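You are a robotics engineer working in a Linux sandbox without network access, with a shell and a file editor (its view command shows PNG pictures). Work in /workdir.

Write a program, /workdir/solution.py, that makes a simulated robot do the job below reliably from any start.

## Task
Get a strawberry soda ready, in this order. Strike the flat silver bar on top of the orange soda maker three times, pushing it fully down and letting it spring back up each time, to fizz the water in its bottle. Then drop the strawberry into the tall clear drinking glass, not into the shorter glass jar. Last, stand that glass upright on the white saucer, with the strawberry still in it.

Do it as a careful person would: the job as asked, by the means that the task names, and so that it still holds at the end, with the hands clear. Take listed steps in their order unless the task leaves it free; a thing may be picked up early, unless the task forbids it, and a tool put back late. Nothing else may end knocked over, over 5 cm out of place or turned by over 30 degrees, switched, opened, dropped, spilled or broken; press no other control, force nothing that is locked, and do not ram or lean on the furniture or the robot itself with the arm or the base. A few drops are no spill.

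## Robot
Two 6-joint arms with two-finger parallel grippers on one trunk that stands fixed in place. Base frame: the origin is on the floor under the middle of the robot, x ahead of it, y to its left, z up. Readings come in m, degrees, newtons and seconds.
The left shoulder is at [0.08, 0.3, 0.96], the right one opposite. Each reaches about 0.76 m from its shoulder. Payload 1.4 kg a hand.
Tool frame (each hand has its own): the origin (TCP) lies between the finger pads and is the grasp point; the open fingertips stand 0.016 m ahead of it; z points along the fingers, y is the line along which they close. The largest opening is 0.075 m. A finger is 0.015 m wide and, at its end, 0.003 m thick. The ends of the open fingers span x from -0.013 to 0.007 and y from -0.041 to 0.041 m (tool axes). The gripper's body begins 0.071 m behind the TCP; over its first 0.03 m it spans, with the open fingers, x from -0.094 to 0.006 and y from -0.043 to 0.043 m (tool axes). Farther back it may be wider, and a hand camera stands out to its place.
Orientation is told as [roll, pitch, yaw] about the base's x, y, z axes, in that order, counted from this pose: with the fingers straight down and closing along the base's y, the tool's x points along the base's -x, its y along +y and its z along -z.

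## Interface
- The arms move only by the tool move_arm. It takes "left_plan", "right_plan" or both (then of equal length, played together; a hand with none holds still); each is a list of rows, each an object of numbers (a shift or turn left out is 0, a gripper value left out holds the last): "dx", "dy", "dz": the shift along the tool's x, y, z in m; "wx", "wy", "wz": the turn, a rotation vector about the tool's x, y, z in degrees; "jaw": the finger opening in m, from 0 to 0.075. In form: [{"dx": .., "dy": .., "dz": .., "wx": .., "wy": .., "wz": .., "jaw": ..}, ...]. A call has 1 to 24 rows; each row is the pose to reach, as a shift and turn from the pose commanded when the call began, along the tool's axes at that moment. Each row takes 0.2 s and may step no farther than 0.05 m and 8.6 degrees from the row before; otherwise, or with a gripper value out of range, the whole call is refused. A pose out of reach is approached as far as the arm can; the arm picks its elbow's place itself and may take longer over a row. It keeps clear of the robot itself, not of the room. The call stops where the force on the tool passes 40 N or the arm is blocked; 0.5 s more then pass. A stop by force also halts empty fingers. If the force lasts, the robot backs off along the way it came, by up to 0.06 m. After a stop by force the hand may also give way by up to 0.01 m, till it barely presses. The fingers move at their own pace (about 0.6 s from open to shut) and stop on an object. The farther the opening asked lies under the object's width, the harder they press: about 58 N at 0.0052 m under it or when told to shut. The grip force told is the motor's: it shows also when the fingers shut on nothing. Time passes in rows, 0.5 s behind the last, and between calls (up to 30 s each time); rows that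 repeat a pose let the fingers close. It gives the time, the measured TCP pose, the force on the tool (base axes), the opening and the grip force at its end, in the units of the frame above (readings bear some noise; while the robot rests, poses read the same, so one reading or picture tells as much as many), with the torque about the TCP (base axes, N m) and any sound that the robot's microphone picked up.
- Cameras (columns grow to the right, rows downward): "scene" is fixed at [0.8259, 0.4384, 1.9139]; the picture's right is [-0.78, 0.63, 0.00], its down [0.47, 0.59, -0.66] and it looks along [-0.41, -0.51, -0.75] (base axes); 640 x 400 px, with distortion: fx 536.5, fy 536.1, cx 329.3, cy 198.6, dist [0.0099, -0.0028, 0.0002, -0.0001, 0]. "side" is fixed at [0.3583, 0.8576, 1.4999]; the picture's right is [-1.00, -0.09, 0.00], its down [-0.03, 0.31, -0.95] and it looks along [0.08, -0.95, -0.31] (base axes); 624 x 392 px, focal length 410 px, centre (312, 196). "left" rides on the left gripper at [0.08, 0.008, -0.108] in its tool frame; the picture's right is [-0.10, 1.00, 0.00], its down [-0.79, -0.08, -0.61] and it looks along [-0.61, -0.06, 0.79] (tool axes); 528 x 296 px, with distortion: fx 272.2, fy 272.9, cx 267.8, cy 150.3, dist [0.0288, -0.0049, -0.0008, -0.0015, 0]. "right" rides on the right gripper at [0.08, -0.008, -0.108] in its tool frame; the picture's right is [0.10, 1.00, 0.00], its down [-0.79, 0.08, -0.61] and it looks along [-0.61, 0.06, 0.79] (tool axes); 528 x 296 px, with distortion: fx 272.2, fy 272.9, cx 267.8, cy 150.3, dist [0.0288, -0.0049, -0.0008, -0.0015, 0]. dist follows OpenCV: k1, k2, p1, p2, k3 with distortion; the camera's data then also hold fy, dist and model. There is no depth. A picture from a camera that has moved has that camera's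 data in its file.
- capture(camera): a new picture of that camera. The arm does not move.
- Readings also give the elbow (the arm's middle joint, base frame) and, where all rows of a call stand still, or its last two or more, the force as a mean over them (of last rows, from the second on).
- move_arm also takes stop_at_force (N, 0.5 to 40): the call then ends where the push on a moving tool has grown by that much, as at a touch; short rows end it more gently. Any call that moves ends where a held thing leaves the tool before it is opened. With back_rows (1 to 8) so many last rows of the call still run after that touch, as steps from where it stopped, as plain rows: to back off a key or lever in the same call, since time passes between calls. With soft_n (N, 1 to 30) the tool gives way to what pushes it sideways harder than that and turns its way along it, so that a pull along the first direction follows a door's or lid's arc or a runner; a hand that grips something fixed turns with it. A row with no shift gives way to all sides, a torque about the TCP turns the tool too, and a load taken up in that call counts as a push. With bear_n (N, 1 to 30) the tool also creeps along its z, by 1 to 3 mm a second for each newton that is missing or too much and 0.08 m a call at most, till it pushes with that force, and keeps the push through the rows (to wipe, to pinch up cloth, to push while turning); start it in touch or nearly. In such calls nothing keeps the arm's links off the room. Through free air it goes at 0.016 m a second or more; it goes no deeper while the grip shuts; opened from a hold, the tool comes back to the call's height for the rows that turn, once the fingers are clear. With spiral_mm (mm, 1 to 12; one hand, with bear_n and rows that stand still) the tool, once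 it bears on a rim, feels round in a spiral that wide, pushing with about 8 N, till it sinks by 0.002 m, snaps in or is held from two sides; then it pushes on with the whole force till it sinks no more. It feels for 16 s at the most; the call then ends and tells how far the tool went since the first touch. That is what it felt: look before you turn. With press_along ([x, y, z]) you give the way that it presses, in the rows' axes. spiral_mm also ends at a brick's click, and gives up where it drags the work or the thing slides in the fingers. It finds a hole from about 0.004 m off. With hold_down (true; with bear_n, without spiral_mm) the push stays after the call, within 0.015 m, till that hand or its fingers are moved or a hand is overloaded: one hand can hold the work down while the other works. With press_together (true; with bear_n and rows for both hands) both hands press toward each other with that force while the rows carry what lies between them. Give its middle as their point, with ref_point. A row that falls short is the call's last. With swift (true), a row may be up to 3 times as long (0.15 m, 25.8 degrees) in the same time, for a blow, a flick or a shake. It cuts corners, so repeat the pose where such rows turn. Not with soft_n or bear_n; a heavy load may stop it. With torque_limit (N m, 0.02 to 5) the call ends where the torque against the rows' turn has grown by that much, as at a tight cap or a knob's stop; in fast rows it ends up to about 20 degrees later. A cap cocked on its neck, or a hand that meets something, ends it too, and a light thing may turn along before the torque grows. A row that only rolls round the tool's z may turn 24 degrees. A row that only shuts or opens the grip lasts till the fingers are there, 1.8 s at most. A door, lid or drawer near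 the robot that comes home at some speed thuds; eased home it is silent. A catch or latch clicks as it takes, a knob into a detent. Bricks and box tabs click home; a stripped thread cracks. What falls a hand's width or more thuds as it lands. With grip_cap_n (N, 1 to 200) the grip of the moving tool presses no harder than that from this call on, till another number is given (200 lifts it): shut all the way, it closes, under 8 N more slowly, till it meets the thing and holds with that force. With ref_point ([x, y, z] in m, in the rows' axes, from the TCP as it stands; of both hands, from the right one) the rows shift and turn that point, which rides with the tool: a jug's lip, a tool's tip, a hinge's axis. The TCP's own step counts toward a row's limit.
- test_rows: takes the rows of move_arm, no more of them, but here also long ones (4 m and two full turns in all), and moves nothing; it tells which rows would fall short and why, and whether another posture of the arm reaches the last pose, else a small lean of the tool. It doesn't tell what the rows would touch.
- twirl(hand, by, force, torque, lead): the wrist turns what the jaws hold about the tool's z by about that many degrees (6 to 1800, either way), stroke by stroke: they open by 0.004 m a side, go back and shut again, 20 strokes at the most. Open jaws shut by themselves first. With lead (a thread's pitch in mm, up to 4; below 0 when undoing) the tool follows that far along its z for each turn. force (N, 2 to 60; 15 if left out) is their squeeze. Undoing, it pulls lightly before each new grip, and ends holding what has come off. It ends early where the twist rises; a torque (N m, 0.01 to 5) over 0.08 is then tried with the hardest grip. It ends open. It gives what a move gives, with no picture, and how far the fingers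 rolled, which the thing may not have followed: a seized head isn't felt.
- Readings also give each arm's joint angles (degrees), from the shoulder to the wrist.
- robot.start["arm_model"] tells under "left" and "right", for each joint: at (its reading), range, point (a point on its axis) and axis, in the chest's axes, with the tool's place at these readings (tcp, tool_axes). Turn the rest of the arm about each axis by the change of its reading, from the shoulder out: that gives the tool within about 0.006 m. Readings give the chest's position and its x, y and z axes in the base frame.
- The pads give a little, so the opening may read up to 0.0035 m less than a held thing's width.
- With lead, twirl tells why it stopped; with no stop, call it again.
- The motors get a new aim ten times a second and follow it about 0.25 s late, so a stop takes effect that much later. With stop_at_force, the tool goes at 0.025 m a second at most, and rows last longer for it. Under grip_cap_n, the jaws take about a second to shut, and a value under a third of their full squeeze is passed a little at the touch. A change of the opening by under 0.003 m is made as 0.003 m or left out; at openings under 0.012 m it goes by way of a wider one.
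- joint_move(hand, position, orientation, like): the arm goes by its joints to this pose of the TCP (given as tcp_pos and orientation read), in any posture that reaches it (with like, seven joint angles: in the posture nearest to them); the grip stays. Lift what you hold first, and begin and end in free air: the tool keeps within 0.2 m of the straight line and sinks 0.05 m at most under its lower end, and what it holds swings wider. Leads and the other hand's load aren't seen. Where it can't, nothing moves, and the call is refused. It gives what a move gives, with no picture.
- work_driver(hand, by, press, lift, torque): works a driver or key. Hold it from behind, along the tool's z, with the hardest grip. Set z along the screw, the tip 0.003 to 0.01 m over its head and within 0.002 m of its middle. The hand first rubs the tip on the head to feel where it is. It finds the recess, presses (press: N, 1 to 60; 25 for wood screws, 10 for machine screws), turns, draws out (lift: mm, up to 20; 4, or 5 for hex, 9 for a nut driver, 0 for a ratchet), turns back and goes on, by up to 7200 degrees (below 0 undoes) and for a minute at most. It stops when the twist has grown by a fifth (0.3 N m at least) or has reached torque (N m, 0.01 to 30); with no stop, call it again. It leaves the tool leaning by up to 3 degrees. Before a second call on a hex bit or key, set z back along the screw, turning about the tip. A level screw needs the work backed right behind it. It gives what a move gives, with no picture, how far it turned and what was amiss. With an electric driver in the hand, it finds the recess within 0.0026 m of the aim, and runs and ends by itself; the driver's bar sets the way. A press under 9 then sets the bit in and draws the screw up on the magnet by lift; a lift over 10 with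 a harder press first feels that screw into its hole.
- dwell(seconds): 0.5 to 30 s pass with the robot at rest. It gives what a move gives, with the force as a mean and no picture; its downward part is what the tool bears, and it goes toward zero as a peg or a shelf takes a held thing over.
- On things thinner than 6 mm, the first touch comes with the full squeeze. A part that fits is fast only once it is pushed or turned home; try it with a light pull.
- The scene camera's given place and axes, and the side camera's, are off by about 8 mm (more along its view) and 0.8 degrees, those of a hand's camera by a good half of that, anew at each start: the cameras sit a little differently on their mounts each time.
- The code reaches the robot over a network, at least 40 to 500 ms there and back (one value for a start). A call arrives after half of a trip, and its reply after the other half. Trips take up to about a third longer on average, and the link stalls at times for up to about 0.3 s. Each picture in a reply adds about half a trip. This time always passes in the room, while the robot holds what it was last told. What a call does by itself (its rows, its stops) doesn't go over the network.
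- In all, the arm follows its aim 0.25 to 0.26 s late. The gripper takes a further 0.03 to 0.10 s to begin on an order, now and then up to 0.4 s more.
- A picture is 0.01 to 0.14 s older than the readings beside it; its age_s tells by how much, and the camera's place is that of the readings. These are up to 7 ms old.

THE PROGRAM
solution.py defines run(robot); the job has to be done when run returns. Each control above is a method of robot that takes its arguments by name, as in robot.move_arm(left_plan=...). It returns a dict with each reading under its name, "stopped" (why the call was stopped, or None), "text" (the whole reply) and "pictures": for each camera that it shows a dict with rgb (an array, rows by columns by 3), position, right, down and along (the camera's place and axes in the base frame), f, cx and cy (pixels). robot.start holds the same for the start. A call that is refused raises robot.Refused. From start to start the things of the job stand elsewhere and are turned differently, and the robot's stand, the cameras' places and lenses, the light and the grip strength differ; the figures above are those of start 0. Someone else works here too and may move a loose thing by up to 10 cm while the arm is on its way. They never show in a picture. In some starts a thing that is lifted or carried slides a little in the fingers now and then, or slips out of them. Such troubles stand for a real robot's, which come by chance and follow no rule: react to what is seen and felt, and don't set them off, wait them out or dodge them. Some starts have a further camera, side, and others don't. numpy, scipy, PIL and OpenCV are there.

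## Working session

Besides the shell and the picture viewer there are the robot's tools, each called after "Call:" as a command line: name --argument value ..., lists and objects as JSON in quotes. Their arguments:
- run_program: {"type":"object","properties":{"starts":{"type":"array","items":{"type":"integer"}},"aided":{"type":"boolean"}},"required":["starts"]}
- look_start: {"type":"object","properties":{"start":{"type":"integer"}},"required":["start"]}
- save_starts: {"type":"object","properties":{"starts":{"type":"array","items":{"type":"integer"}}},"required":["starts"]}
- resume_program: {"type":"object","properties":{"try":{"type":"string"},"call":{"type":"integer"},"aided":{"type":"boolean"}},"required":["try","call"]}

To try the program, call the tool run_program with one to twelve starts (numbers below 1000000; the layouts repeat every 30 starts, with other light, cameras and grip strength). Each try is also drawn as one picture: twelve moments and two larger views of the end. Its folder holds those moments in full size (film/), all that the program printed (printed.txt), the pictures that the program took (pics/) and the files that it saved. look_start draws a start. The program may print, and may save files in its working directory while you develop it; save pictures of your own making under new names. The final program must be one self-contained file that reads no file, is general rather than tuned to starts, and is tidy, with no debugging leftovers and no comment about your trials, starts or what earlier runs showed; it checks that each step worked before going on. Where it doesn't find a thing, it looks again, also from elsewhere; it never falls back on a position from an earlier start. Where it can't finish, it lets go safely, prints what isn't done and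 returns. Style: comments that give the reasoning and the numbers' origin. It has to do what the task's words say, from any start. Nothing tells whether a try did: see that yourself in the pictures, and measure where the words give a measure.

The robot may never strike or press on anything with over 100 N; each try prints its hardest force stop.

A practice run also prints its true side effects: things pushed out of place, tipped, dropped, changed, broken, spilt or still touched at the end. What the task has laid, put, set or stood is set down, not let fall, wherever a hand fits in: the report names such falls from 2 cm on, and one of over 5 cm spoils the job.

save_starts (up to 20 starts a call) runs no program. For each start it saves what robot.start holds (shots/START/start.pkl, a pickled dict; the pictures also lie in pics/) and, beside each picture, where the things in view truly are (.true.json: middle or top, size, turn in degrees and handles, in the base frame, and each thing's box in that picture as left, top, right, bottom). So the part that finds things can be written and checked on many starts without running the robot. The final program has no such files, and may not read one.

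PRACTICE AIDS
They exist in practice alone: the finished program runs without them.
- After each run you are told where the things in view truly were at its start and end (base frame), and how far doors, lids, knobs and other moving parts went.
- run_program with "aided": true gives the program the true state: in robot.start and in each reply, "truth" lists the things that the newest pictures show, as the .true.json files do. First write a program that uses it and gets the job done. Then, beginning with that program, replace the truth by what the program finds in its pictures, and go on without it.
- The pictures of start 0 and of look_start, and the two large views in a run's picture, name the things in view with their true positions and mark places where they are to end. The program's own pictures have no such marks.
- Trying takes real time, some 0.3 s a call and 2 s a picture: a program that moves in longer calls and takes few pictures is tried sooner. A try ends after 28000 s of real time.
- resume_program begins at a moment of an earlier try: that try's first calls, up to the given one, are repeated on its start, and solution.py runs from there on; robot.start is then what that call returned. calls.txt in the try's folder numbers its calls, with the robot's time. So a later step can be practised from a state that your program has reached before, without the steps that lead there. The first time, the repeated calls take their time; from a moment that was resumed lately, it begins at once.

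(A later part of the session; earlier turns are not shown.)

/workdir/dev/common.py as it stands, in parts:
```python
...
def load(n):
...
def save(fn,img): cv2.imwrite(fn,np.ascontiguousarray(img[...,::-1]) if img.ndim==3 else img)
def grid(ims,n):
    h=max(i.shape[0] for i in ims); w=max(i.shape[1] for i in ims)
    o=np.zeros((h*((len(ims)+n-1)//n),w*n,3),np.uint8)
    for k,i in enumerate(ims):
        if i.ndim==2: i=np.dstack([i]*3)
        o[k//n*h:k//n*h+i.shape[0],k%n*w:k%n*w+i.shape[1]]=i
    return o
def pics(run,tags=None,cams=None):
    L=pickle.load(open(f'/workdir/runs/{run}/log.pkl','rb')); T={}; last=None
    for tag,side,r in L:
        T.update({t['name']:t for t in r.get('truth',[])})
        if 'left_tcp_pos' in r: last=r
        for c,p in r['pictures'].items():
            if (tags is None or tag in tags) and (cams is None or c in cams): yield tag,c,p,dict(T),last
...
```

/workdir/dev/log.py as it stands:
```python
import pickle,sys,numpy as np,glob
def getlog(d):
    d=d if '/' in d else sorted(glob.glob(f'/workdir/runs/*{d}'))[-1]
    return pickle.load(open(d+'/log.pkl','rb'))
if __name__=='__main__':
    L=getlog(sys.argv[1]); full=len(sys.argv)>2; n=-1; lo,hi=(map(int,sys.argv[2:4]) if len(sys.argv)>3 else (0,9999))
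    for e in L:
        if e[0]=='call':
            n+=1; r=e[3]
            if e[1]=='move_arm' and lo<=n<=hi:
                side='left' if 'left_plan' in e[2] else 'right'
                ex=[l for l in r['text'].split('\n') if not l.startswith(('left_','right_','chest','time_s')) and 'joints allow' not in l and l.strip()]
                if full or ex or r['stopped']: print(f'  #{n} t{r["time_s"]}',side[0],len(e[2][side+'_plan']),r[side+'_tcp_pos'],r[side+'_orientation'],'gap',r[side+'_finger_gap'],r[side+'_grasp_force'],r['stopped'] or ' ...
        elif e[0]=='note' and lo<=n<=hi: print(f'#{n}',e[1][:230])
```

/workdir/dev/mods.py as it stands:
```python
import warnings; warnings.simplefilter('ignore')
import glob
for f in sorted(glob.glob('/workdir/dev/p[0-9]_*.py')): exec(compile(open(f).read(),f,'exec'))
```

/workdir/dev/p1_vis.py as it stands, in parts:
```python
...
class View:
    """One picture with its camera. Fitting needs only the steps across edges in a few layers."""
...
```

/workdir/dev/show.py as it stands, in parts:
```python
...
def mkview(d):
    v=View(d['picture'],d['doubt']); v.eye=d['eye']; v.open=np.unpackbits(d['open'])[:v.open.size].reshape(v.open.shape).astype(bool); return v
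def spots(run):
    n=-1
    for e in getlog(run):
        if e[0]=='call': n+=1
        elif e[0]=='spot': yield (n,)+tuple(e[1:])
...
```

View /workdir/dev/o.png

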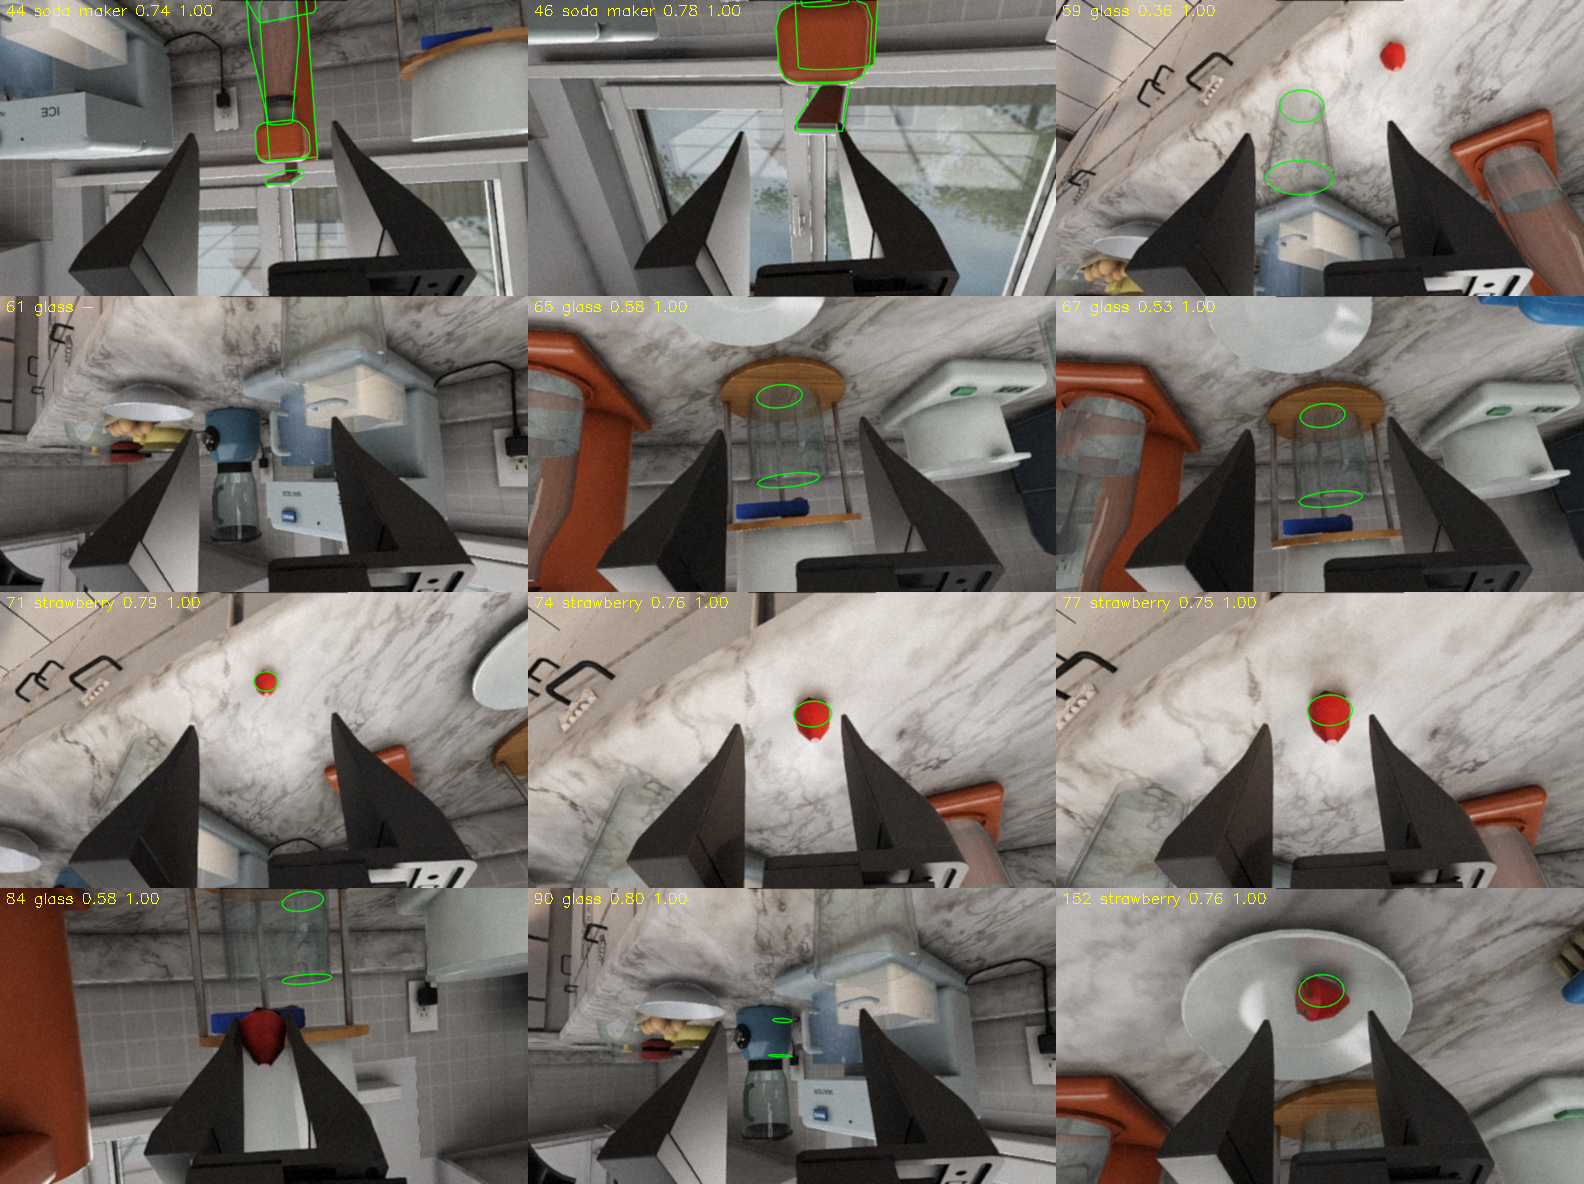

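```bash
cd /workdir/dev; cat > t5.py <<'E'
from show import *
ims=[]
for n,name,d,found,T in spots('008_start4'):
    if n not in (59,65,90,74): continue
    v=mkview(d)
    t=cv2.GaussianBlur(v.layers['tint'],(0,0),1.2); t-=np.median(t)
    ims+= [v.rgb, np.clip(128+t*1500,0,255).astype(np.uint8), np.clip(128+(v.layers['light']-np.median(v.layers['light']))*200,0,255).astype(np.uint8)]
save('o.png',grid(ims,3))
E
python3 t5.py
```

```text
(no output)
```

View /workdir/dev/o.png

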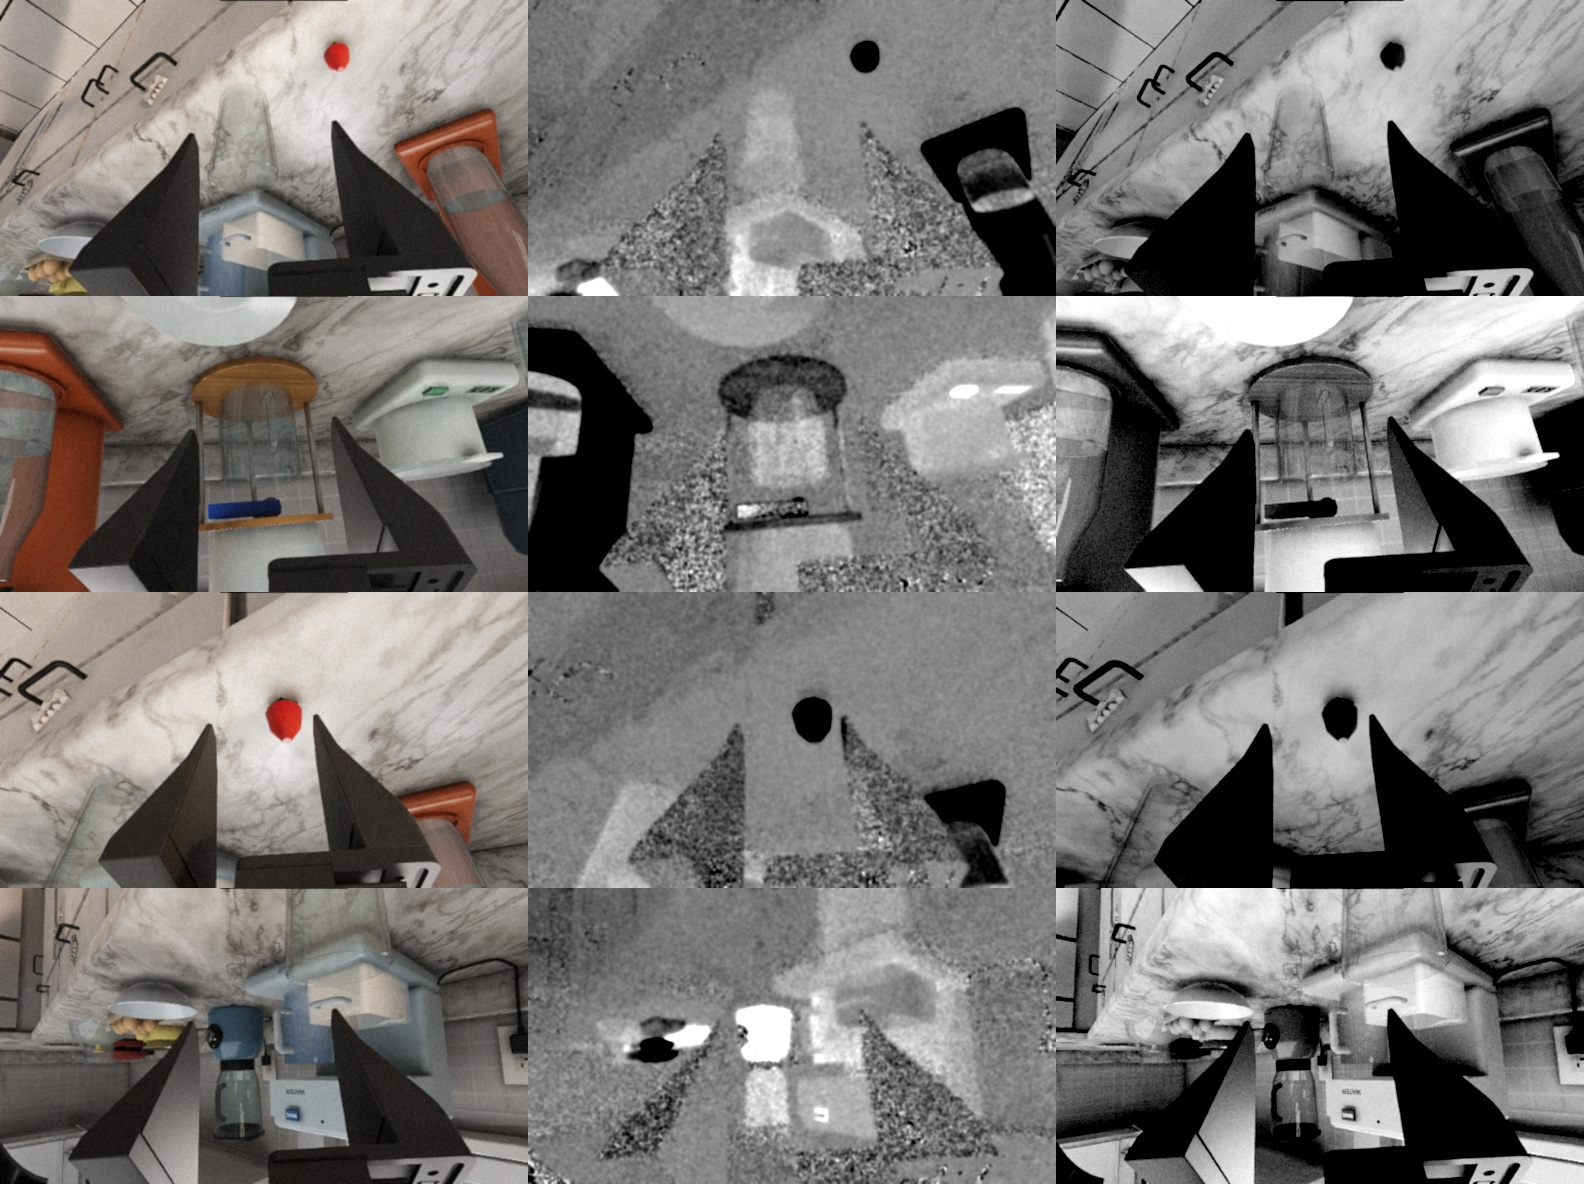

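```bash
cd /workdir/dev; cat > t6.py <<'E'
from common import *
for n in range(30):
    s,t=load(n); m=np.array(t['soda maker']['centre'])
    print(n,m[:2].round(2),*[f"{k.split()[-1][:6]} {(np.array(t[k]['centre'])-m)[:2].round(2)}" if k in t else '-' for k in ('water glass','strawberry','saucer','scrub brush','yogurt jar')])
print(sorted(t)); 
for k in t: print(k,(np.array(t[k]['centre'])-m).round(3),t[k].get('size'))
E
python3 t6.py
```

```text
Traceback (most recent call last):
  File "/workdir/dev/t6.py", line 3, in <module>
    s,t=load(n); m=np.array(t['soda maker']['centre'])
                            ~^^^^^^^^^^^^^^
KeyError: 'soda maker'
```

```bash
cd /workdir/dev; sed -i "s/m=np.array(t\['soda maker'\]\['centre'\])/m=np.array(t['soda maker']['centre']) if 'soda maker' in t else np.array(t['soda maker lever']['centre'])+[0.014,0,0] if 'soda maker lever' in t else np.zeros(3)/" t6.py; python3 t6.py
```

```text
0 [ 0.73 -0.08] glass [-0.23 -0.05] strawb [-0.31 -0.05] saucer [-0.25  0.19] brush [-0.27  0.42] -
1 [0.78 0.22] glass [-0.28 -0.12] strawb [-0.36 -0.09] saucer [-0.27  0.22] brush [-0.27  0.42] -
2 [ 0.73 -0.08] glass [-0.22 -0.2 ] strawb [-0.3   0.05] saucer [-0.24  0.23] brush [-0.27  0.42] jar [-0.2   0.56]
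3 [0.78 0.17] glass [-0.21 -0.04] strawb [-0.35 -0.02] saucer [-0.26  0.14] brush [-0.27  0.42] -
4 [0.78 0.17] glass [-0.33 -0.18] strawb [-0.32 -0.06] saucer [-0.2   0.21] brush [-0.27  0.42] -
5 [ 0.73 -0.08] glass [-0.21 -0.2 ] strawb [-0.26 -0.03] saucer [-0.27  0.22] brush [-0.27  0.42] -
6 [0.78 0.22] glass [-0.23 -0.12] strawb [-0.32  0.04] saucer [-0.29  0.18] brush [-0.27  0.42] -
7 [0.78 0.17] glass [-0.21 -0.02] strawb [-0.21  0.11] saucer [-0.3   0.23] brush [-0.27  0.42] -
8 [0.78 0.17] glass [-0.23 -0.24] strawb [-0.33 -0.11] saucer [-0.22  0.04] brush [-0.27  0.42] -
9 [0.73 0.12] glass [-0.21 -0.23] strawb [-0.25  0.04] saucer [-0.23  0.2 ] brush [-0.27  0.42] jar [-0.2   0.56]
10 [0.73 0.22] glass [-0.21 -0.17] strawb [-0.36 -0.07] saucer [-0.24  0.13] brush [-0.27  0.42] -
11 [0.73 0.02] glass [-0.24 -0.16] strawb [-0.26  0.02] saucer [-0.31  0.2 ] brush [-0.27  0.42] jar [-0.2   0.56]
12 [0.78 0.17] glass [-0.28 -0.16] strawb [-0.21  0.02] saucer [-0.3   0.21] brush [-0.27  0.42] -
13 [ 0.68 -0.03] glass [-0.24 -0.09] strawb [-0.36  0.12] saucer [-0.28  0.26] brush [-0.27  0.42] jar [-0.2   0.56]
14 [ 0.68 -0.03] glass [-0.3  -0.14] strawb [-0.21  0.  ] saucer [-0.31  0.21] brush [-0.27  0.42] jar [-0.2   0.56]
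15 [0.73 0.02] glass [-0.22 -0.07] strawb [-0.36  0.05] saucer [-0.3   0.19] brush [-0.27  0.42] jar [-0.2   0.56]
16 [ 0.73 -0.08] glass [-0.29 -0.12] strawb [-0.22  0.02] saucer [-0.3   0.16] brush [-0.27  0.42] jar [-0.2   0.56]
17 [0.73 0.22] glass [-0.33 -0.05] strawb [-0.32  0.02] saucer [-0.22  0.21] brush [-0.27  0.42] -
18 [0.78 0.22] glass [-0.28 -0.16] strawb [-0.24 -0.04] saucer [-0.26  0.17] brush [-0.27  0.42] -
19 [0.73 0.02] glass [-0.34 -0.2 ] strawb [-0.28 -0.1 ] saucer [-0.3   0.16] brush [-0.27  0.42] jar [-0.2   0.56]
20 [ 0.68 -0.03] glass [-0.25 -0.09] strawb [-0.24  0.02] saucer [-0.28  0.23] brush [-0.27  0.42] jar [-0.2   0.56]
21 [0.78 0.17] glass [-0.24 -0.17] strawb [-0.28  0.05] saucer [-0.27  0.21] brush [-0.27  0.42] -
22 [0.73 0.02] glass [-0.34 -0.15] strawb [-0.23 -0.05] saucer [-0.21  0.09] brush [-0.27  0.42] jar [-0.2   0.56]
23 [0.73 0.02] glass [-0.31 -0.13] strawb [-0.3  -0.02] saucer [-0.24  0.26] brush [-0.27  0.42] -
24 [0.73 0.22] glass [-0.32 -0.13] strawb [-0.26  0.04] saucer [-0.21  0.22] brush [-0.27  0.42] -
25 [0.78 0.17] glass [-0.31 -0.06] strawb [-0.23  0.08] saucer [-0.2   0.21] brush [-0.27  0.42] -
26 [0.73 0.02] glass [-0.29 -0.26] strawb [-0.29 -0.01] saucer [-0.23  0.13] brush [-0.27  0.42] jar [-0.2   0.56]
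27 [ 0.73 -0.08] glass [-0.19 -0.2 ] strawb [-0.3   0.05] saucer [-0.21  0.23] brush [-0.27  0.42] jar [-0.2   0.56]
28 [ 0.73 -0.08] glass [-0.34 -0.13] strawb [-0.19  0.05] saucer [-0.21  0.21] brush [-0.27  0.42] jar [-0.2   0.56]
29 [0.78 0.22] glass [-0.24 -0.26] strawb [-0.24 -0.07] saucer [-0.3   0.17] brush [-0.27  0.42] -
['berry bowl', 'ice bin', 'ice maker water jug', 'saucer', 'scrub brush', 'soda maker bottle', 'soda maker lever', 'spoon drawer', 'strawberry', 'utensil drawer', 'water glass']
soda maker lever [-0.014  0.     0.   ] None
strawberry [-0.236 -0.067 -0.34 ] [0.027, 0.027, 0.031]
water glass [-0.241 -0.255 -0.3  ] [0.072, 0.072, 0.11]
saucer [-0.298  0.171 -0.343] [0.14, 0.14, 0.023]
berry bowl [-0.25  -0.72  -0.329] [0.17, 0.17, 0.052]
utensil drawer [-0.18   0.23  -0.497] None
spoon drawer [-0.179 -0.355 -0.497] None
scrub brush [-0.27  0.42 -0.32] [0.12, 0.048, 0.071]
ice maker water jug [-0.071 -0.476 -0.25 ] [0.096, 0.145, 0.13]
soda maker bottle [-0.05   0.    -0.233] [0.08, 0.08, 0.205]
ice bin [-0.07  -0.364 -0.28 ] [0.1, 0.189, 0.07]
```

```bash
cd /workdir; ls runs; sed -n 50,66p runs/008_start4/calls.txt | cut -c1-260; python3 - <<'E'
import sys; sys.path.insert(0,'dev')
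from log import *
n=-1
for e in getlog('008_start4'):
    if e[0]=='call':
        n+=1
        if n in (47,48,49,50):
            print(n,e[1],e[2]); print(e[3]['text'][:900]); print([t for t in e[3].get('truth',[]) if 'lever' in t['name']])
E
```

```text
003_start0
004_start0
005_start16
006_start16
007_start1
007_start13
007_start17
007_start2
007_start3
007_start8
008_start4
50 87.2 s move_arm
51 88.9 s move_arm
52 90.0 s move_arm
53 91.7 s move_arm
54 92.8 s move_arm
55 94.5 s move_arm
56 97.6 s move_arm
57 99.3 s move_arm
58 100.9 s move_arm
59 101.2 s capture
60 104.2 s move_arm
61 104.5 s capture
62 107.8 s move_arm
63 110.3 s move_arm
64 112.6 s move_arm
65 113.0 s capture
66 114.8 s move_arm
47 move_arm {'left_plan': [{'dx': -0.02968251730800791, 'dy': 0.0090187197896188, 'dz': -0.003027799169358134, 'wx': 0.02191052695754508, 'wy': -7.5018680463934615, 'wz': -0.16642697527367542, 'jaw': 0.02}, {'dx': -0.0589911995096306, 'dy': 0.018060190446227087, 'dz': -0.010564284421030473, 'wx': -6.32248287862509e-12, 'wy': -15.000000000034515, 'wz': -8.32385439904366e-13, 'jaw': 0.02}]}
time_s: 82.6
left_tcp_pos: [0.6212, 0.1873, 1.2835]
left_orientation: [-0.2, -88.8, -12.7]
left_force: [6.0, -1.0, 4.3]
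left_wrist_torque: [-0.03, 0.09, 0.06]
left_finger_gap: 0.0201
left_grasp_force: 0.1
left_joint angles: [10.7, 21.1, 0.0, 52.6, 17.5, 87.8, 0.0]
left_elbow: [0.173, 0.279, 1.2061]
right_tcp_pos: [0.2683, -0.444, 1.1116]
right_orientation: [0.1, -24.7, -35.1]
right_force: [0.7, -0.6, -0.2]
right_wrist_torque: [-0.04, -0.02, 0.01]
right_finger_gap: 0.0749
right_grasp_force: 0.0
right_joint angles: [-34.6, -9.7, 0.0, 83.0, 82.0, 90.2, 0.5]
right_elbow: [0.0398, -0.2861, 1.22]
left joints allow a turn about the tool's z of: [110.0, -110.0]
chest position: [0.0002, 0.0002, 0.9601]
chest axes: [[1.0, 0.0, 0.0], [0.0, 1.0, 0.0], [0.0, 0.0, 1.0]]
[{'name': 'soda maker lever', 'centre': [0.766, 0.17, 1.245], 'handles': [[0.69, 0.17, 1.252]], 'moves': 'turns', 'axis': [0.0, -1.0, 0.0], 'pivot': [0.83, 0.17, 1.235], 'now': -0.0, 'shut_open': [0.0, 8.0]}]
48 move_arm {'left_plan': [{'dx': -3.614650871388915e-18, 'dy': 4.063831784631992e-15, 'dz': 0.022500000000249706, 'wx': 1.5750846578335428e-12, 'wy': -5.000000000000001, 'wz': -2.7759177052945325e-13}, {'dx': -7.229301742777848e-18, 'dy': 8.153684421403636e-15, 'dz': 0.045000000000499515, 'wx': 3.1477435463617076e-12, 'wy': -10.000000000000004, 'wz': -5.551262446530772e-13}, {'dx': -1.084395261416678e-17, 'dy': 1.2241802334699303e-14, 'dz': 0.06750000000074932, 'wx': 4.720948499237784e-12, 'wy': -15.000000000000009, 'wz': -8.32690425035326e-13}, {'dx': -1.4458603485555697e-17, 'dy': 1.630736884280727e-14, 'dz': 0.09000000000099903, 'wx': 6.295329071715201e-12, 'wy': -20.00000000000001, 'wz': -1.1103159190911673e-12}]}
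time_s: 84.3
left_tcp_pos: [0.706, 0.1673, 1.2893]
left_orientation: [179.0, -70.7, 167.6]
left_force: [-9.9, 2.2, -5.7]
left_wrist_torque: [0.07, 0.18, 0.0]
left_finger_gap: 0.0201
left_grasp_force: 0.1
left_joint angles: [11.0, 37.1, 0.0, 48.0, -14.4, 87.6, 0.5]
left_elbow: [0.2361, 0.2659, 1.171]
right_tcp_pos: [0.2683, -0.444, 1.1116]
right_orientation: [0.1, -24.7, -35.1]
right_force: [1.9, 0.4, 0.3]
right_wrist_torque: [-0.05, -0.05, 0.0]
right_finger_gap: 0.0749
right_grasp_force: 0.0
right_joint angles: [-34.6, -9.7, 0.0, 83.0, 82.0, 90.2, 0.5]
right_elbow: [0.0398, -0.2861, 1.22]
left joints allow a turn about the tool's z of: [110.0, -110.0]
chest position: [0.0002, 0.0002, 0.9601]
chest axes: [[1.0, 0.0, 0.0], [0.0, 1.0, 0.0], [0.0, 0.0, 1.0]]
[{'name': 'soda maker lever', 'centre': [0.766, 0.17, 1.245], 'handles': [[0.69, 0.17, 1.252]], 'moves': 'turns', 'axis': [0.0, -1.0, 0.0], 'pivot': [0.83, 0.17, 1.235], 'now': -0.0, 'shut_open': [0.0, 8.0]}]
49 move_arm {'left_plan': [{'dx': 0.12216004070216802, 'dy': 9.813307945464541e-19, 'dz': -0.04446261863233689, 'wx': -1.779344912653007e-15, 'wy': 18.000000000000004, 'wz': 4.3591372086357075e-16}, {'dx': 0.12216004070216802, 'dy': 9.813307945464541e-19, 'dz': -0.04446261863233689, 'wx': -1.779344912653007e-15, 'wy': 18.000000000000004, 'wz': 4.3591372086357075e-16}], 'swift': True}
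time_s: 86.1
left_tcp_pos: [0.6892, 0.1714, 1.2605]
left_orientation: [176.4, -71.3, 170.2]
left_force: [-0.5, 0.2, 1.0]
left_wrist_torque: [0.02, -0.07, 0.0]
left_finger_gap: 0.0201
left_grasp_force: 0.0
left_joint angles: [10.9, 29.8, 0.0, 65.8, -24.2, 87.6, -0.4]
left_elbow: [0.2079, 0.271, 1.1891]
right_tcp_pos: [0.2683, -0.444, 1.1115]
right_orientation: [0.0, -24.8, -35.1]
right_force: [-0.6, 0.7, 0.3]
right_wrist_torque: [-0.02, -0.01, -0.02]
right_finger_gap: 0.0749
right_grasp_force: 0.0
right_joint angles: [-34.6, -9.7, 0.0, 83.0, 82.0, 90.2, 0.5]
right_elbow: [0.0398, -0.2861, 1.22]
left joints allow a turn about the tool's z of: [110.0, -110.0]
chest position: [0.0001, 0.0002, 0.9601]
chest axes: [[1.0, 0.0, 0.0001], [0.0, 1.0, 0.0], [-0.0001, 0.0, 1.0]]
heard: click
stops so far: 1
stopped in row 2 (left hand): the arm was blocked (hand on something outside); the commanded p
[{'name': 'soda maker lever', 'centre': [0.765, 0.17, 1.242], 'handles': [[0.689, 0.17, 1.247]], 'moves': 'turns', 'axis': [0.0, -1.0, 0.0], 'pivot': [0.83, 0.17, 1.235], 'now': 2.0, 'shut_open': [0.0, 8.0]}]
50 move_arm {'left_plan': [{'dx': -0.023388642824227392, 'dy': 0.00030518016092498005, 'dz': 0.02648937846480033, 'wx': -0.4000063329493581, 'wy': -1.3341035979400386, 'wz': -1.082148105638765}]}
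time_s: 87.2
left_tcp_pos: [0.7104, 0.1663, 1.2766]
left_orientation: [179.8, -73.0, 167.2]
left_force: [1.1, 0.4, 0.8]
left_wrist_torque: [0.08, 0.05, -0.04]
left_finger_gap: 0.0201
left_grasp_force: 0.1
left_joint angles: [11.1, 38.0, 0.0, 47.2, -12.1, 88.2, 0.5]
left_elbow: [0.2392, 0.265, 1.1679]
right_tcp_pos: [0.2683, -0.444, 1.1115]
right_orientation: [0.0, -24.8, -35.1]
right_force: [-1.0, 0.8, 0.1]
right_wrist_torque: [-0.02, 0.02, -0.01]
right_finger_gap: 0.0749
right_grasp_force: 0.0
right_joint angles: [-34.6, -9.7, 0.0, 83.0, 82.0, 90.2, 0.5]
right_elbow: [0.0398, -0.2861, 1.22]
left joints allow a turn about the tool's z of: [110.0, -110.0]
chest position: [0.0002, 0.0002, 0.9601]
chest axes: [[1.0, 0.0, 0.0], [0.0, 1.0, 0.0], [0.0, 0.0, 1.0]]
stops so far: 1
[{'name': 'soda maker lever', 'centre': [0.766, 0.17, 1.245], 'handles': [[0.69, 0.17, 1.252]], 'moves': 'turns', 'axis': [0.0, -1.0, 0.0], 'pivot': [0.83, 0.17, 1.235], 'now': -0.0, 'shut_open': [0.0, 8.0]}]
```

```bash
cd /workdir; cat > solution.py <<'E'
import numpy as np
from scipy.spatial.transform import Rotation as R
FD=np.diag([-1.,1,-1])
def att(h,t): return R.from_euler('ZY',[h,-t],degrees=True).as_matrix()@FD
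def run(robot):
    r=robot.start
    def rd(r): return np.array(r['left_tcp_pos']),R.from_euler('xyz',r['left_orientation'],degrees=True).as_matrix()@FD
    H=-10.9
    aim=[np.array([0.7118,0.1757,1.2911]),att(H,110)]
    home=list(aim)
    def go(poses,**k):
        o,a=aim
        rows=[dict(zip(('dx','dy','dz','wx','wy','wz'),map(float,[*a.T@(p-o),*np.degrees(R.from_matrix(a.T@b).as_rotvec())]))) for p,b in poses]
        r=robot.move_arm(left_plan=rows,**k)
        aim[:]=rd(r) if r['stopped'] or 'out of reach' in r['text'] else poses[-1]
        return r
    def lever(r):
        t=[t for t in r.get('truth',[]) if 'lever' in t['name']]; return t[0]['now'] if t else None
    for d,t,n in ((0.09,110,2),(0.11,110,2),(0.13,110,2),(0.15,110,2),(0.09,102,2),(0.11,102,2),(0.13,102,2),(0.09,95,2),(0.11,95,2),(0.13,110,1),(0.13,110,4)):
        dn=(home[0]-[0,0,d],att(H,t))
        r=go([dn]*n,swift=True); p,a=rd(r)
        print(d,t,n,'pos',p,'tilt',round(np.degrees(np.arccos(-a[2,2])),1),'F',r['left_force'],'lever',lever(r),'click' in r['text'],r['stopped'],r['left_joint angles'])
        mid=((aim[0]+home[0])/2,att(H,105))
        r=go([mid,tuple(home)],swift=True); print('    up',rd(r)[0],lever(r),'click' in r['text'],r['stopped'])
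E
```

```text
(no output)
```

Call:
resume_program --try "008_start4" --call 48 --aided true

```text
start 4: the program ran to its end; ended at 115 s after 22 calls; force stops 1, the hardest at 40 N; side effects: none; picture: runs/009_start4/film.png
truly, at the start (base frame, m): soda maker lever middle [0.766, 0.17, 1.245], turned to -0.0 degrees (shut 0.0, open 8.0); strawberry middle [0.456, 0.109, 0.905], turned -35.0 degrees; water glass middle [0.45, -0.013, 0.945], turned 76.0 degrees; saucer middle [0.576, 0.384, 0.902], turned 72.0 degrees; berry bowl middle [0.53, -0.55, 0.916], turned 90.0 degrees; utensil drawer middle [0.6, 0.4, 0.748], slid to 0.0 (shut 0.0, open 0.359); spoon drawer middle [0.601, -0.185, 0.748], slid to 0.0 (shut 0.0, open 0.359); scrub brush middle [0.51, 0.59, 0.925], turned 90.0 degrees; ice maker water jug middle [0.709, -0.306, 0.995], turned -90.0 degrees; ice bin middle [0.71, -0.194, 0.965], turned -90.0 degrees
truly, at the end (base frame, m): soda maker lever middle [0.768, 0.167, 1.245], turned to -0.0 degrees (shut 0.0, open 8.0); strawberry middle [0.456, 0.109, 0.905], turned -35.0 degrees; water glass middle [0.45, -0.013, 0.945], turned 76.0 degrees; saucer middle [0.576, 0.384, 0.902], turned 72.0 degrees; soda maker seal middle [0.733, 0.166, 1.138], slid to -0.0 (shut 0.0, open 0.008); soda maker middle [0.783, 0.167, 1.055], turned -89.0 degrees; soda maker bottle middle [0.733, 0.166, 1.012], turned -89.0 degrees; water filter crock middle [0.78, 0.45, 1.143], turned -90.0 degrees; water filter tap middle [0.73, 0.417, 1.068], turned to -0.0 degrees (shut 0.0, open 90.0); berry bowl middle [0.53, -0.55, 0.916], turned 90.0 degrees; gravity water filter middle [0.78, 0.45, 0.989], turned -90.0 degrees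; filtered water jug middle [0.765, 0.45, 0.964], turned -90.0 degrees; ice maker plug middle [1.037, -0.03, 1.04], turned -90.0 degrees
truly, parts that move: soda maker lever turns from 0 (shut) to 8 (open) degrees: -0 at the start, -0 to 7.3 on the way, -0 at the end; utensil drawer slides from 0 (shut) to 359 (open) mm: 0 at the start, 0 to 0 on the way, 0 at the end; spoon drawer slides from 0 (shut) to 359 (open) mm: 0 at the start, 0 to 0 on the way, 0 at the end; soda maker seal slides from 0 (shut) to 8 (open) mm: -0 at the start, -0 to 6.8 on the way, -0 at the end; water filter tap turns from 0 (shut) to 90 (open) degrees: -0 at the start, -0 to -0 on the way, -0 at the end
 None
0.11 110 2 pos [0.699  0.1704 1.2708] tilt 117.2 F [-5.6, 1.2, -1.3] lever 1.7 True stopped in row 2 (left hand): the force on the tool passed its limit at 40 N (the readings are from after the stop); the commanded pose is now the measured one [10.9, 33.8, 0.0, 65.3, -36.2, 87.9, 0.0]
    up [0.7138 0.1741 1.2757] -0.0 False None
0.13 110 2 pos [0.6801 0.1818 1.2588] tilt 125.0 F [-1.1, -0.9, -0.2] lever 1.1 True stopped in row 2 (left hand): the arm was blocked (hand on something outside); the commanded pose is now the measured one [10.9, 31.6, 0.0, 78.4, -55.1, 90.2, 0.0]
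    up [0.722  0.1749 1.2715] 0.0 False None
0.15 110 2 pos [0.6756 0.1825 1.2557] tilt 128.7 F [-1.2, 0.8, 1.1] lever 0.9 True stopped in row 2 (left hand): the arm was blocked (hand on something outside); the commanded pose is now the measured one [10.7, 32.8, 0.0, 80.6, -62.1, 89.9, 0.8]
    up [0.7214 0.173  1.2694] 0.4 False None
0.09 102 2 pos [0.7014 0.1775 1.2437] tilt 108.2 F [2.4, 0.4, 7.7] lever 7.3 True None [10.9, 32.1, 0.0, 65.6, -25.8, 90.1, 0.0]
    up [0.7226 0.1726 1.2697] 0.6 False None
0.11 102 2 pos [0.7022 0.179  1.2436] tilt 109.7 F [-0.9, 0.5, 7.1] lever 7.3 True None [10.7, 32.3, 0.0, 66.7, -28.8, 90.0, 0.2]
    up [0.7212 0.1722 1.27  ] 0.1 False None
0.13 102 2 pos [0.6893 0.1777 1.2602] tilt 117.5 F [-0.2, 0.2, 0.1] lever 1.5 True stopped in row 2 (left hand): the arm was blocked (hand on something outside); the commanded pose is now the measured one [11.0, 30.8, 0.0, 72.5, -40.8, 90.3, 0.6]
    up [0.7176 0.1738 1.2696] 0.0 False None
0.09 95 2 pos [0.7075 0.1777 1.242 ] tilt 100.6 F [2.4, 0.0, 6.2] lever 7.1 True None [10.8, 34.8, 0.0, 54.3, -9.7, 90.2, -0.2]
    up [0.7212 0.1753 1.2716] -0.0 False None
0.11 95 2 pos [0.7041 0.1774 1.241 ] tilt 103.6 F [0.5, 0.0, 7.9] lever 7.3 True None [10.8, 33.0, 0.0, 60.3, -16.9, 90.0, 0.2]
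    up [0.7206 0.1732 1.2676] 1.1 False None
0.13 110 1 pos [0.6824 0.181  1.2597] tilt 127.2 F [-0.9, -1.0, -0.2] lever 0.9 True stopped in row 1 (left hand): the arm was blocked (hand on something outside); the commanded pose is now the measured one [10.7, 33.3, 0.0, 77.4, -58.0, 89.7, 0.8]
    up [0.7199 0.1757 1.2744] -0.0 False None
0.13 110 4 pos [0.688  0.1801 1.2631] tilt 125.7 F [0.4, -0.1, 0.7] lever 1.0 True stopped in row 4 (left hand): the arm was blocked (hand on something outside); the commanded pose is now the measured one [10.7, 33.9, 0.0, 74.6, -54.2, 89.8, 0.7]
    up [0.7205 0.1741 1.2719] -0.0 False None
```

```bash
cd /workdir/dev; cat t2.py t3.py; cat > t7.py <<'E'
from show import *
def bare(v):
    red, green, blue = np.moveaxis(np.log(v.rgb.astype(np.float32) + 8), 2, 0)
    warm, yellow = (layer - np.median(layer) for layer in (red - green, green - blue))
    t=cv2.GaussianBlur(v.layers['tint']-np.median(v.layers['tint']),(0,0),2)
    y=cv2.GaussianBlur(warm+yellow,(0,0),2)
    return t,y
ims=[]
vs=[mkview(d) for n,name,d,found,T in spots('008_start4') if n in (59,65,90)]
vs+=[View(p) for tag,c,p,T,last in pics('007_start13',cams=['left'])][1:4:2]
vs+=[View(load(n)[0]['pictures']['scene']) for n in (2,)]
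for v in vs:
    t,y=bare(v); f=lambda a: cv2.resize(a,(480,270),interpolation=cv2.INTER_AREA)
    ims+=[f(v.rgb),f(np.clip(128+t*1280,0,255).astype(np.uint8)),f(np.clip(128+y*256,0,255).astype(np.uint8))]
save('o.png',grid(ims,3))
E
python3 t7.py
```

```text
from mods import *
from common import load,save,grid,label
import time,sys
from multiprocessing import Pool
def one(n):
    cv2.setNumThreads(1)
    s,t=load(n); out=[]
    for cam in('scene','side'):
        v=View(s['pictures'][cam]); o=f'{n:2d} {cam:5s}'
        for fn,k,off in((find_glasses,'water glass',0),(find_saucers,'saucer',0),(find_berries,'strawberry',0),(find_makers,'soda maker lever',-0.014)):
            if k not in t: o+=' | ?'; continue
            F=fn(v,np.array([0.5,0.05,0.89]),0.6); c=np.array(t[k]['centre'])-[off,0,0]
            good=[f for f in F if apart(f.place,c)<0.07]; other=[f for f in F if apart(f.place,c)>=0.07]
            o+=' | '+(f'd{apart(good[0].place,c)*1000:3.0f} s{good[0].score:.2f}' if good else 'none      ')+(f' o{other[0].score:.2f}({other[0].place[0]:.2f},{other[0].place[1]-t["soda maker lever"]["centre"][1]:+.2f})' if other else '')
        out.append(o)
    return '\n'.join(out)
if __name__=='__main__':
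    with Pool(2) as P: print('\n'.join(P.map(one,range(int(sys.argv[1]),int(sys.argv[2])))))
import mods
from mods import *
from common import load,pics,save,grid
from v1 import mount,IN,OUT
from explib import rpy
def hv(n,c,p,last):
    R=rpy(last[c+'_orientation']); o=np.array(last[c+'_tcp_pos']); gap=last[c+'_finger_gap']
    v=View(p,0.055); v.eye=v.eye+R@mount(n,c); v.rgb=p['rgb']; v.tcp=o; v.R=R
    for sg in(1,-1):
        K=np.vstack([IN,OUT,[(0.007,0.026,-0.06),(-0.08,0,-0.06),(-0.08,0.026,-0.06),(0.007,0,-0.06)]]); v.hide(o+((K+[0,gap/2,0])*[1,sg,1])@R.T)
    return v
BAR_END=np.array([-0.09,0,0.362])
def box(low,high,r=0.0):
    low,high=np.array(low),np.array(high); ways=np.array(list(itertools.product((0,1),repeat=3)))[1:]
    return np.vstack([(low+high)/2+s*((high-low)/2-r+r*unit(ways)) for s in itertools.product((-1,1),repeat=3)])
def rings(x,*levels):
    a=np.linspace(0,2*np.pi,20,endpoint=False); return np.vstack([np.c_[x+r*np.cos(a),r*np.sin(a),np.full(20,h)] for r,h in levels])
def parts(q): return [(box((-0.12,-0.065,0),(0.12,0.065,0.02),q[0]),1),(rings(q[7],(q[8],0.02),(q[8],q[9])),1),(rings(-0.05,(0.04,0.025),(0.04,q[10]),(q[11],0.27)),0),(box((q[1],-q[2],q[3]),(q[4],q[2],q[5]),q[6]),1),(box((-0.1,-0.018,0.352),(0.065,0.018,0.362)),0)]
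def draw(v,X,PP):
    A=axes_of(X); U=[np.round(16*v.project(X[:,None,:3]+P@A.transpose(0,2,1))).astype(np.int32) for P,_ in PP]
    for k in range(len(X)):
        m=np.zeros(v.open.shape,np.uint8)
        for u,(_,c) in zip(U,PP): cv2.fillConvexPoly(m,cv2.convexHull(u[k]),c,cv2.LINE_8,4)
        yield m
def ev(v,X,PP):
    if not hasattr(v,'gain'): v.gain=np.clip(np.round(cv2.dilate(v.layers['orange'],np.ones((3,3)))*2)-1,-1,1).astype(np.float32)*v.open; v.tot=(v.gain>0).sum()
    return np.array([cv2.mean(v.gain,m)[0]*cv2.countNonZero(m) for m in draw(v,X,PP)])/v.tot-0.003*((X[:,3:5]**2).sum(1)/v.doubt**2+(X[:,5]/0.1)**2)
def ref(a):
    cv2.setNumThreads(1); i,x,sp,q=a; return refine(lambda Y,w:ev(D[i][0],Y,parts(q)),x,[sp]*3+[sp*1.5]*3,[0,0])
D=[]
for n in range(0,40,3):
    s,t=load(n); v=View(s['pictures']['scene']); v.rgb=s['pictures']['scene']['rgb']; D.append((v,np.array(t['soda maker lever']['handles'][0])-BAR_END))
nf=len(D)
for n in(1,2,3,8,13,17):
    for tag,c,p,T,last in pics(f'007_start{n}',('l1','l2')): D.append((hv(n,c,p,last),np.array(T['soda maker lever']['handles'][0])-BAR_END))
if __name__=='__main__':
    from multiprocessing import Pool
    q=np.array([0.008,-0.086,0.038,0.271,0.05,0.329,0.015,0.065,0.048,0.328,0.14,0.022])
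    X=[np.r_[d[1],0,0,0] for d in D]
    for it in range(5):
        with Pool(2) as P: X=P.map(ref,[(i,x,0.012 if it==0 else 0.004,q) for i,x in enumerate(X)])
        for k in range(len(q)):
            R=[]
            for dd in(-0.004,-0.002,-0.001,0,0.001,0.002,0.004):
                q2=q.copy(); q2[k]+=dd; R.append((np.mean([ev(d[0],x[None],parts(q2))[0] for d,x in zip(D,X)]),dd))
            q[k]+=max(R)[1]
        E=np.array([x[:3]+axes_of(x[None])[0]@BAR_END-d[1]-BAR_END for d,x in zip(D,X)])
        print(q.round(3).tolist(),round(max(R)[0],3),'fixed',(np.median(E[:nf],0)*1000).round(1),'hand',(np.median(E[nf:],0)*1000).round(1))
    print(np.c_[(E[nf:]*1000).round(0),np.degrees(np.array(X)[nf:,3:]).round(1)])
    ims=[]
    for (v,_),x in list(zip(D,X))[nf-2:]:
        m=next(draw(v,x[None],parts(q))); im=v.rgb.copy(); cv2.drawContours(im,cv2.findContours(m,cv2.RETR_LIST,cv2.CHAIN_APPROX_NONE)[0],-1,(0,255,0),1)
        c=v.project(x[:3]+axes_of(x[None])[0]@BAR_END); cv2.circle(im,tuple(np.round(c).astype(int)),2,(0,0,255),-1)
        from common import crop
        ims.append(crop(im,v.project(x[:3]+axes_of(x[None])[0]@[-0.05,0,0.31]),100,1.5)[::-1,::-1])
    save('z.png',grid(ims,6))
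```

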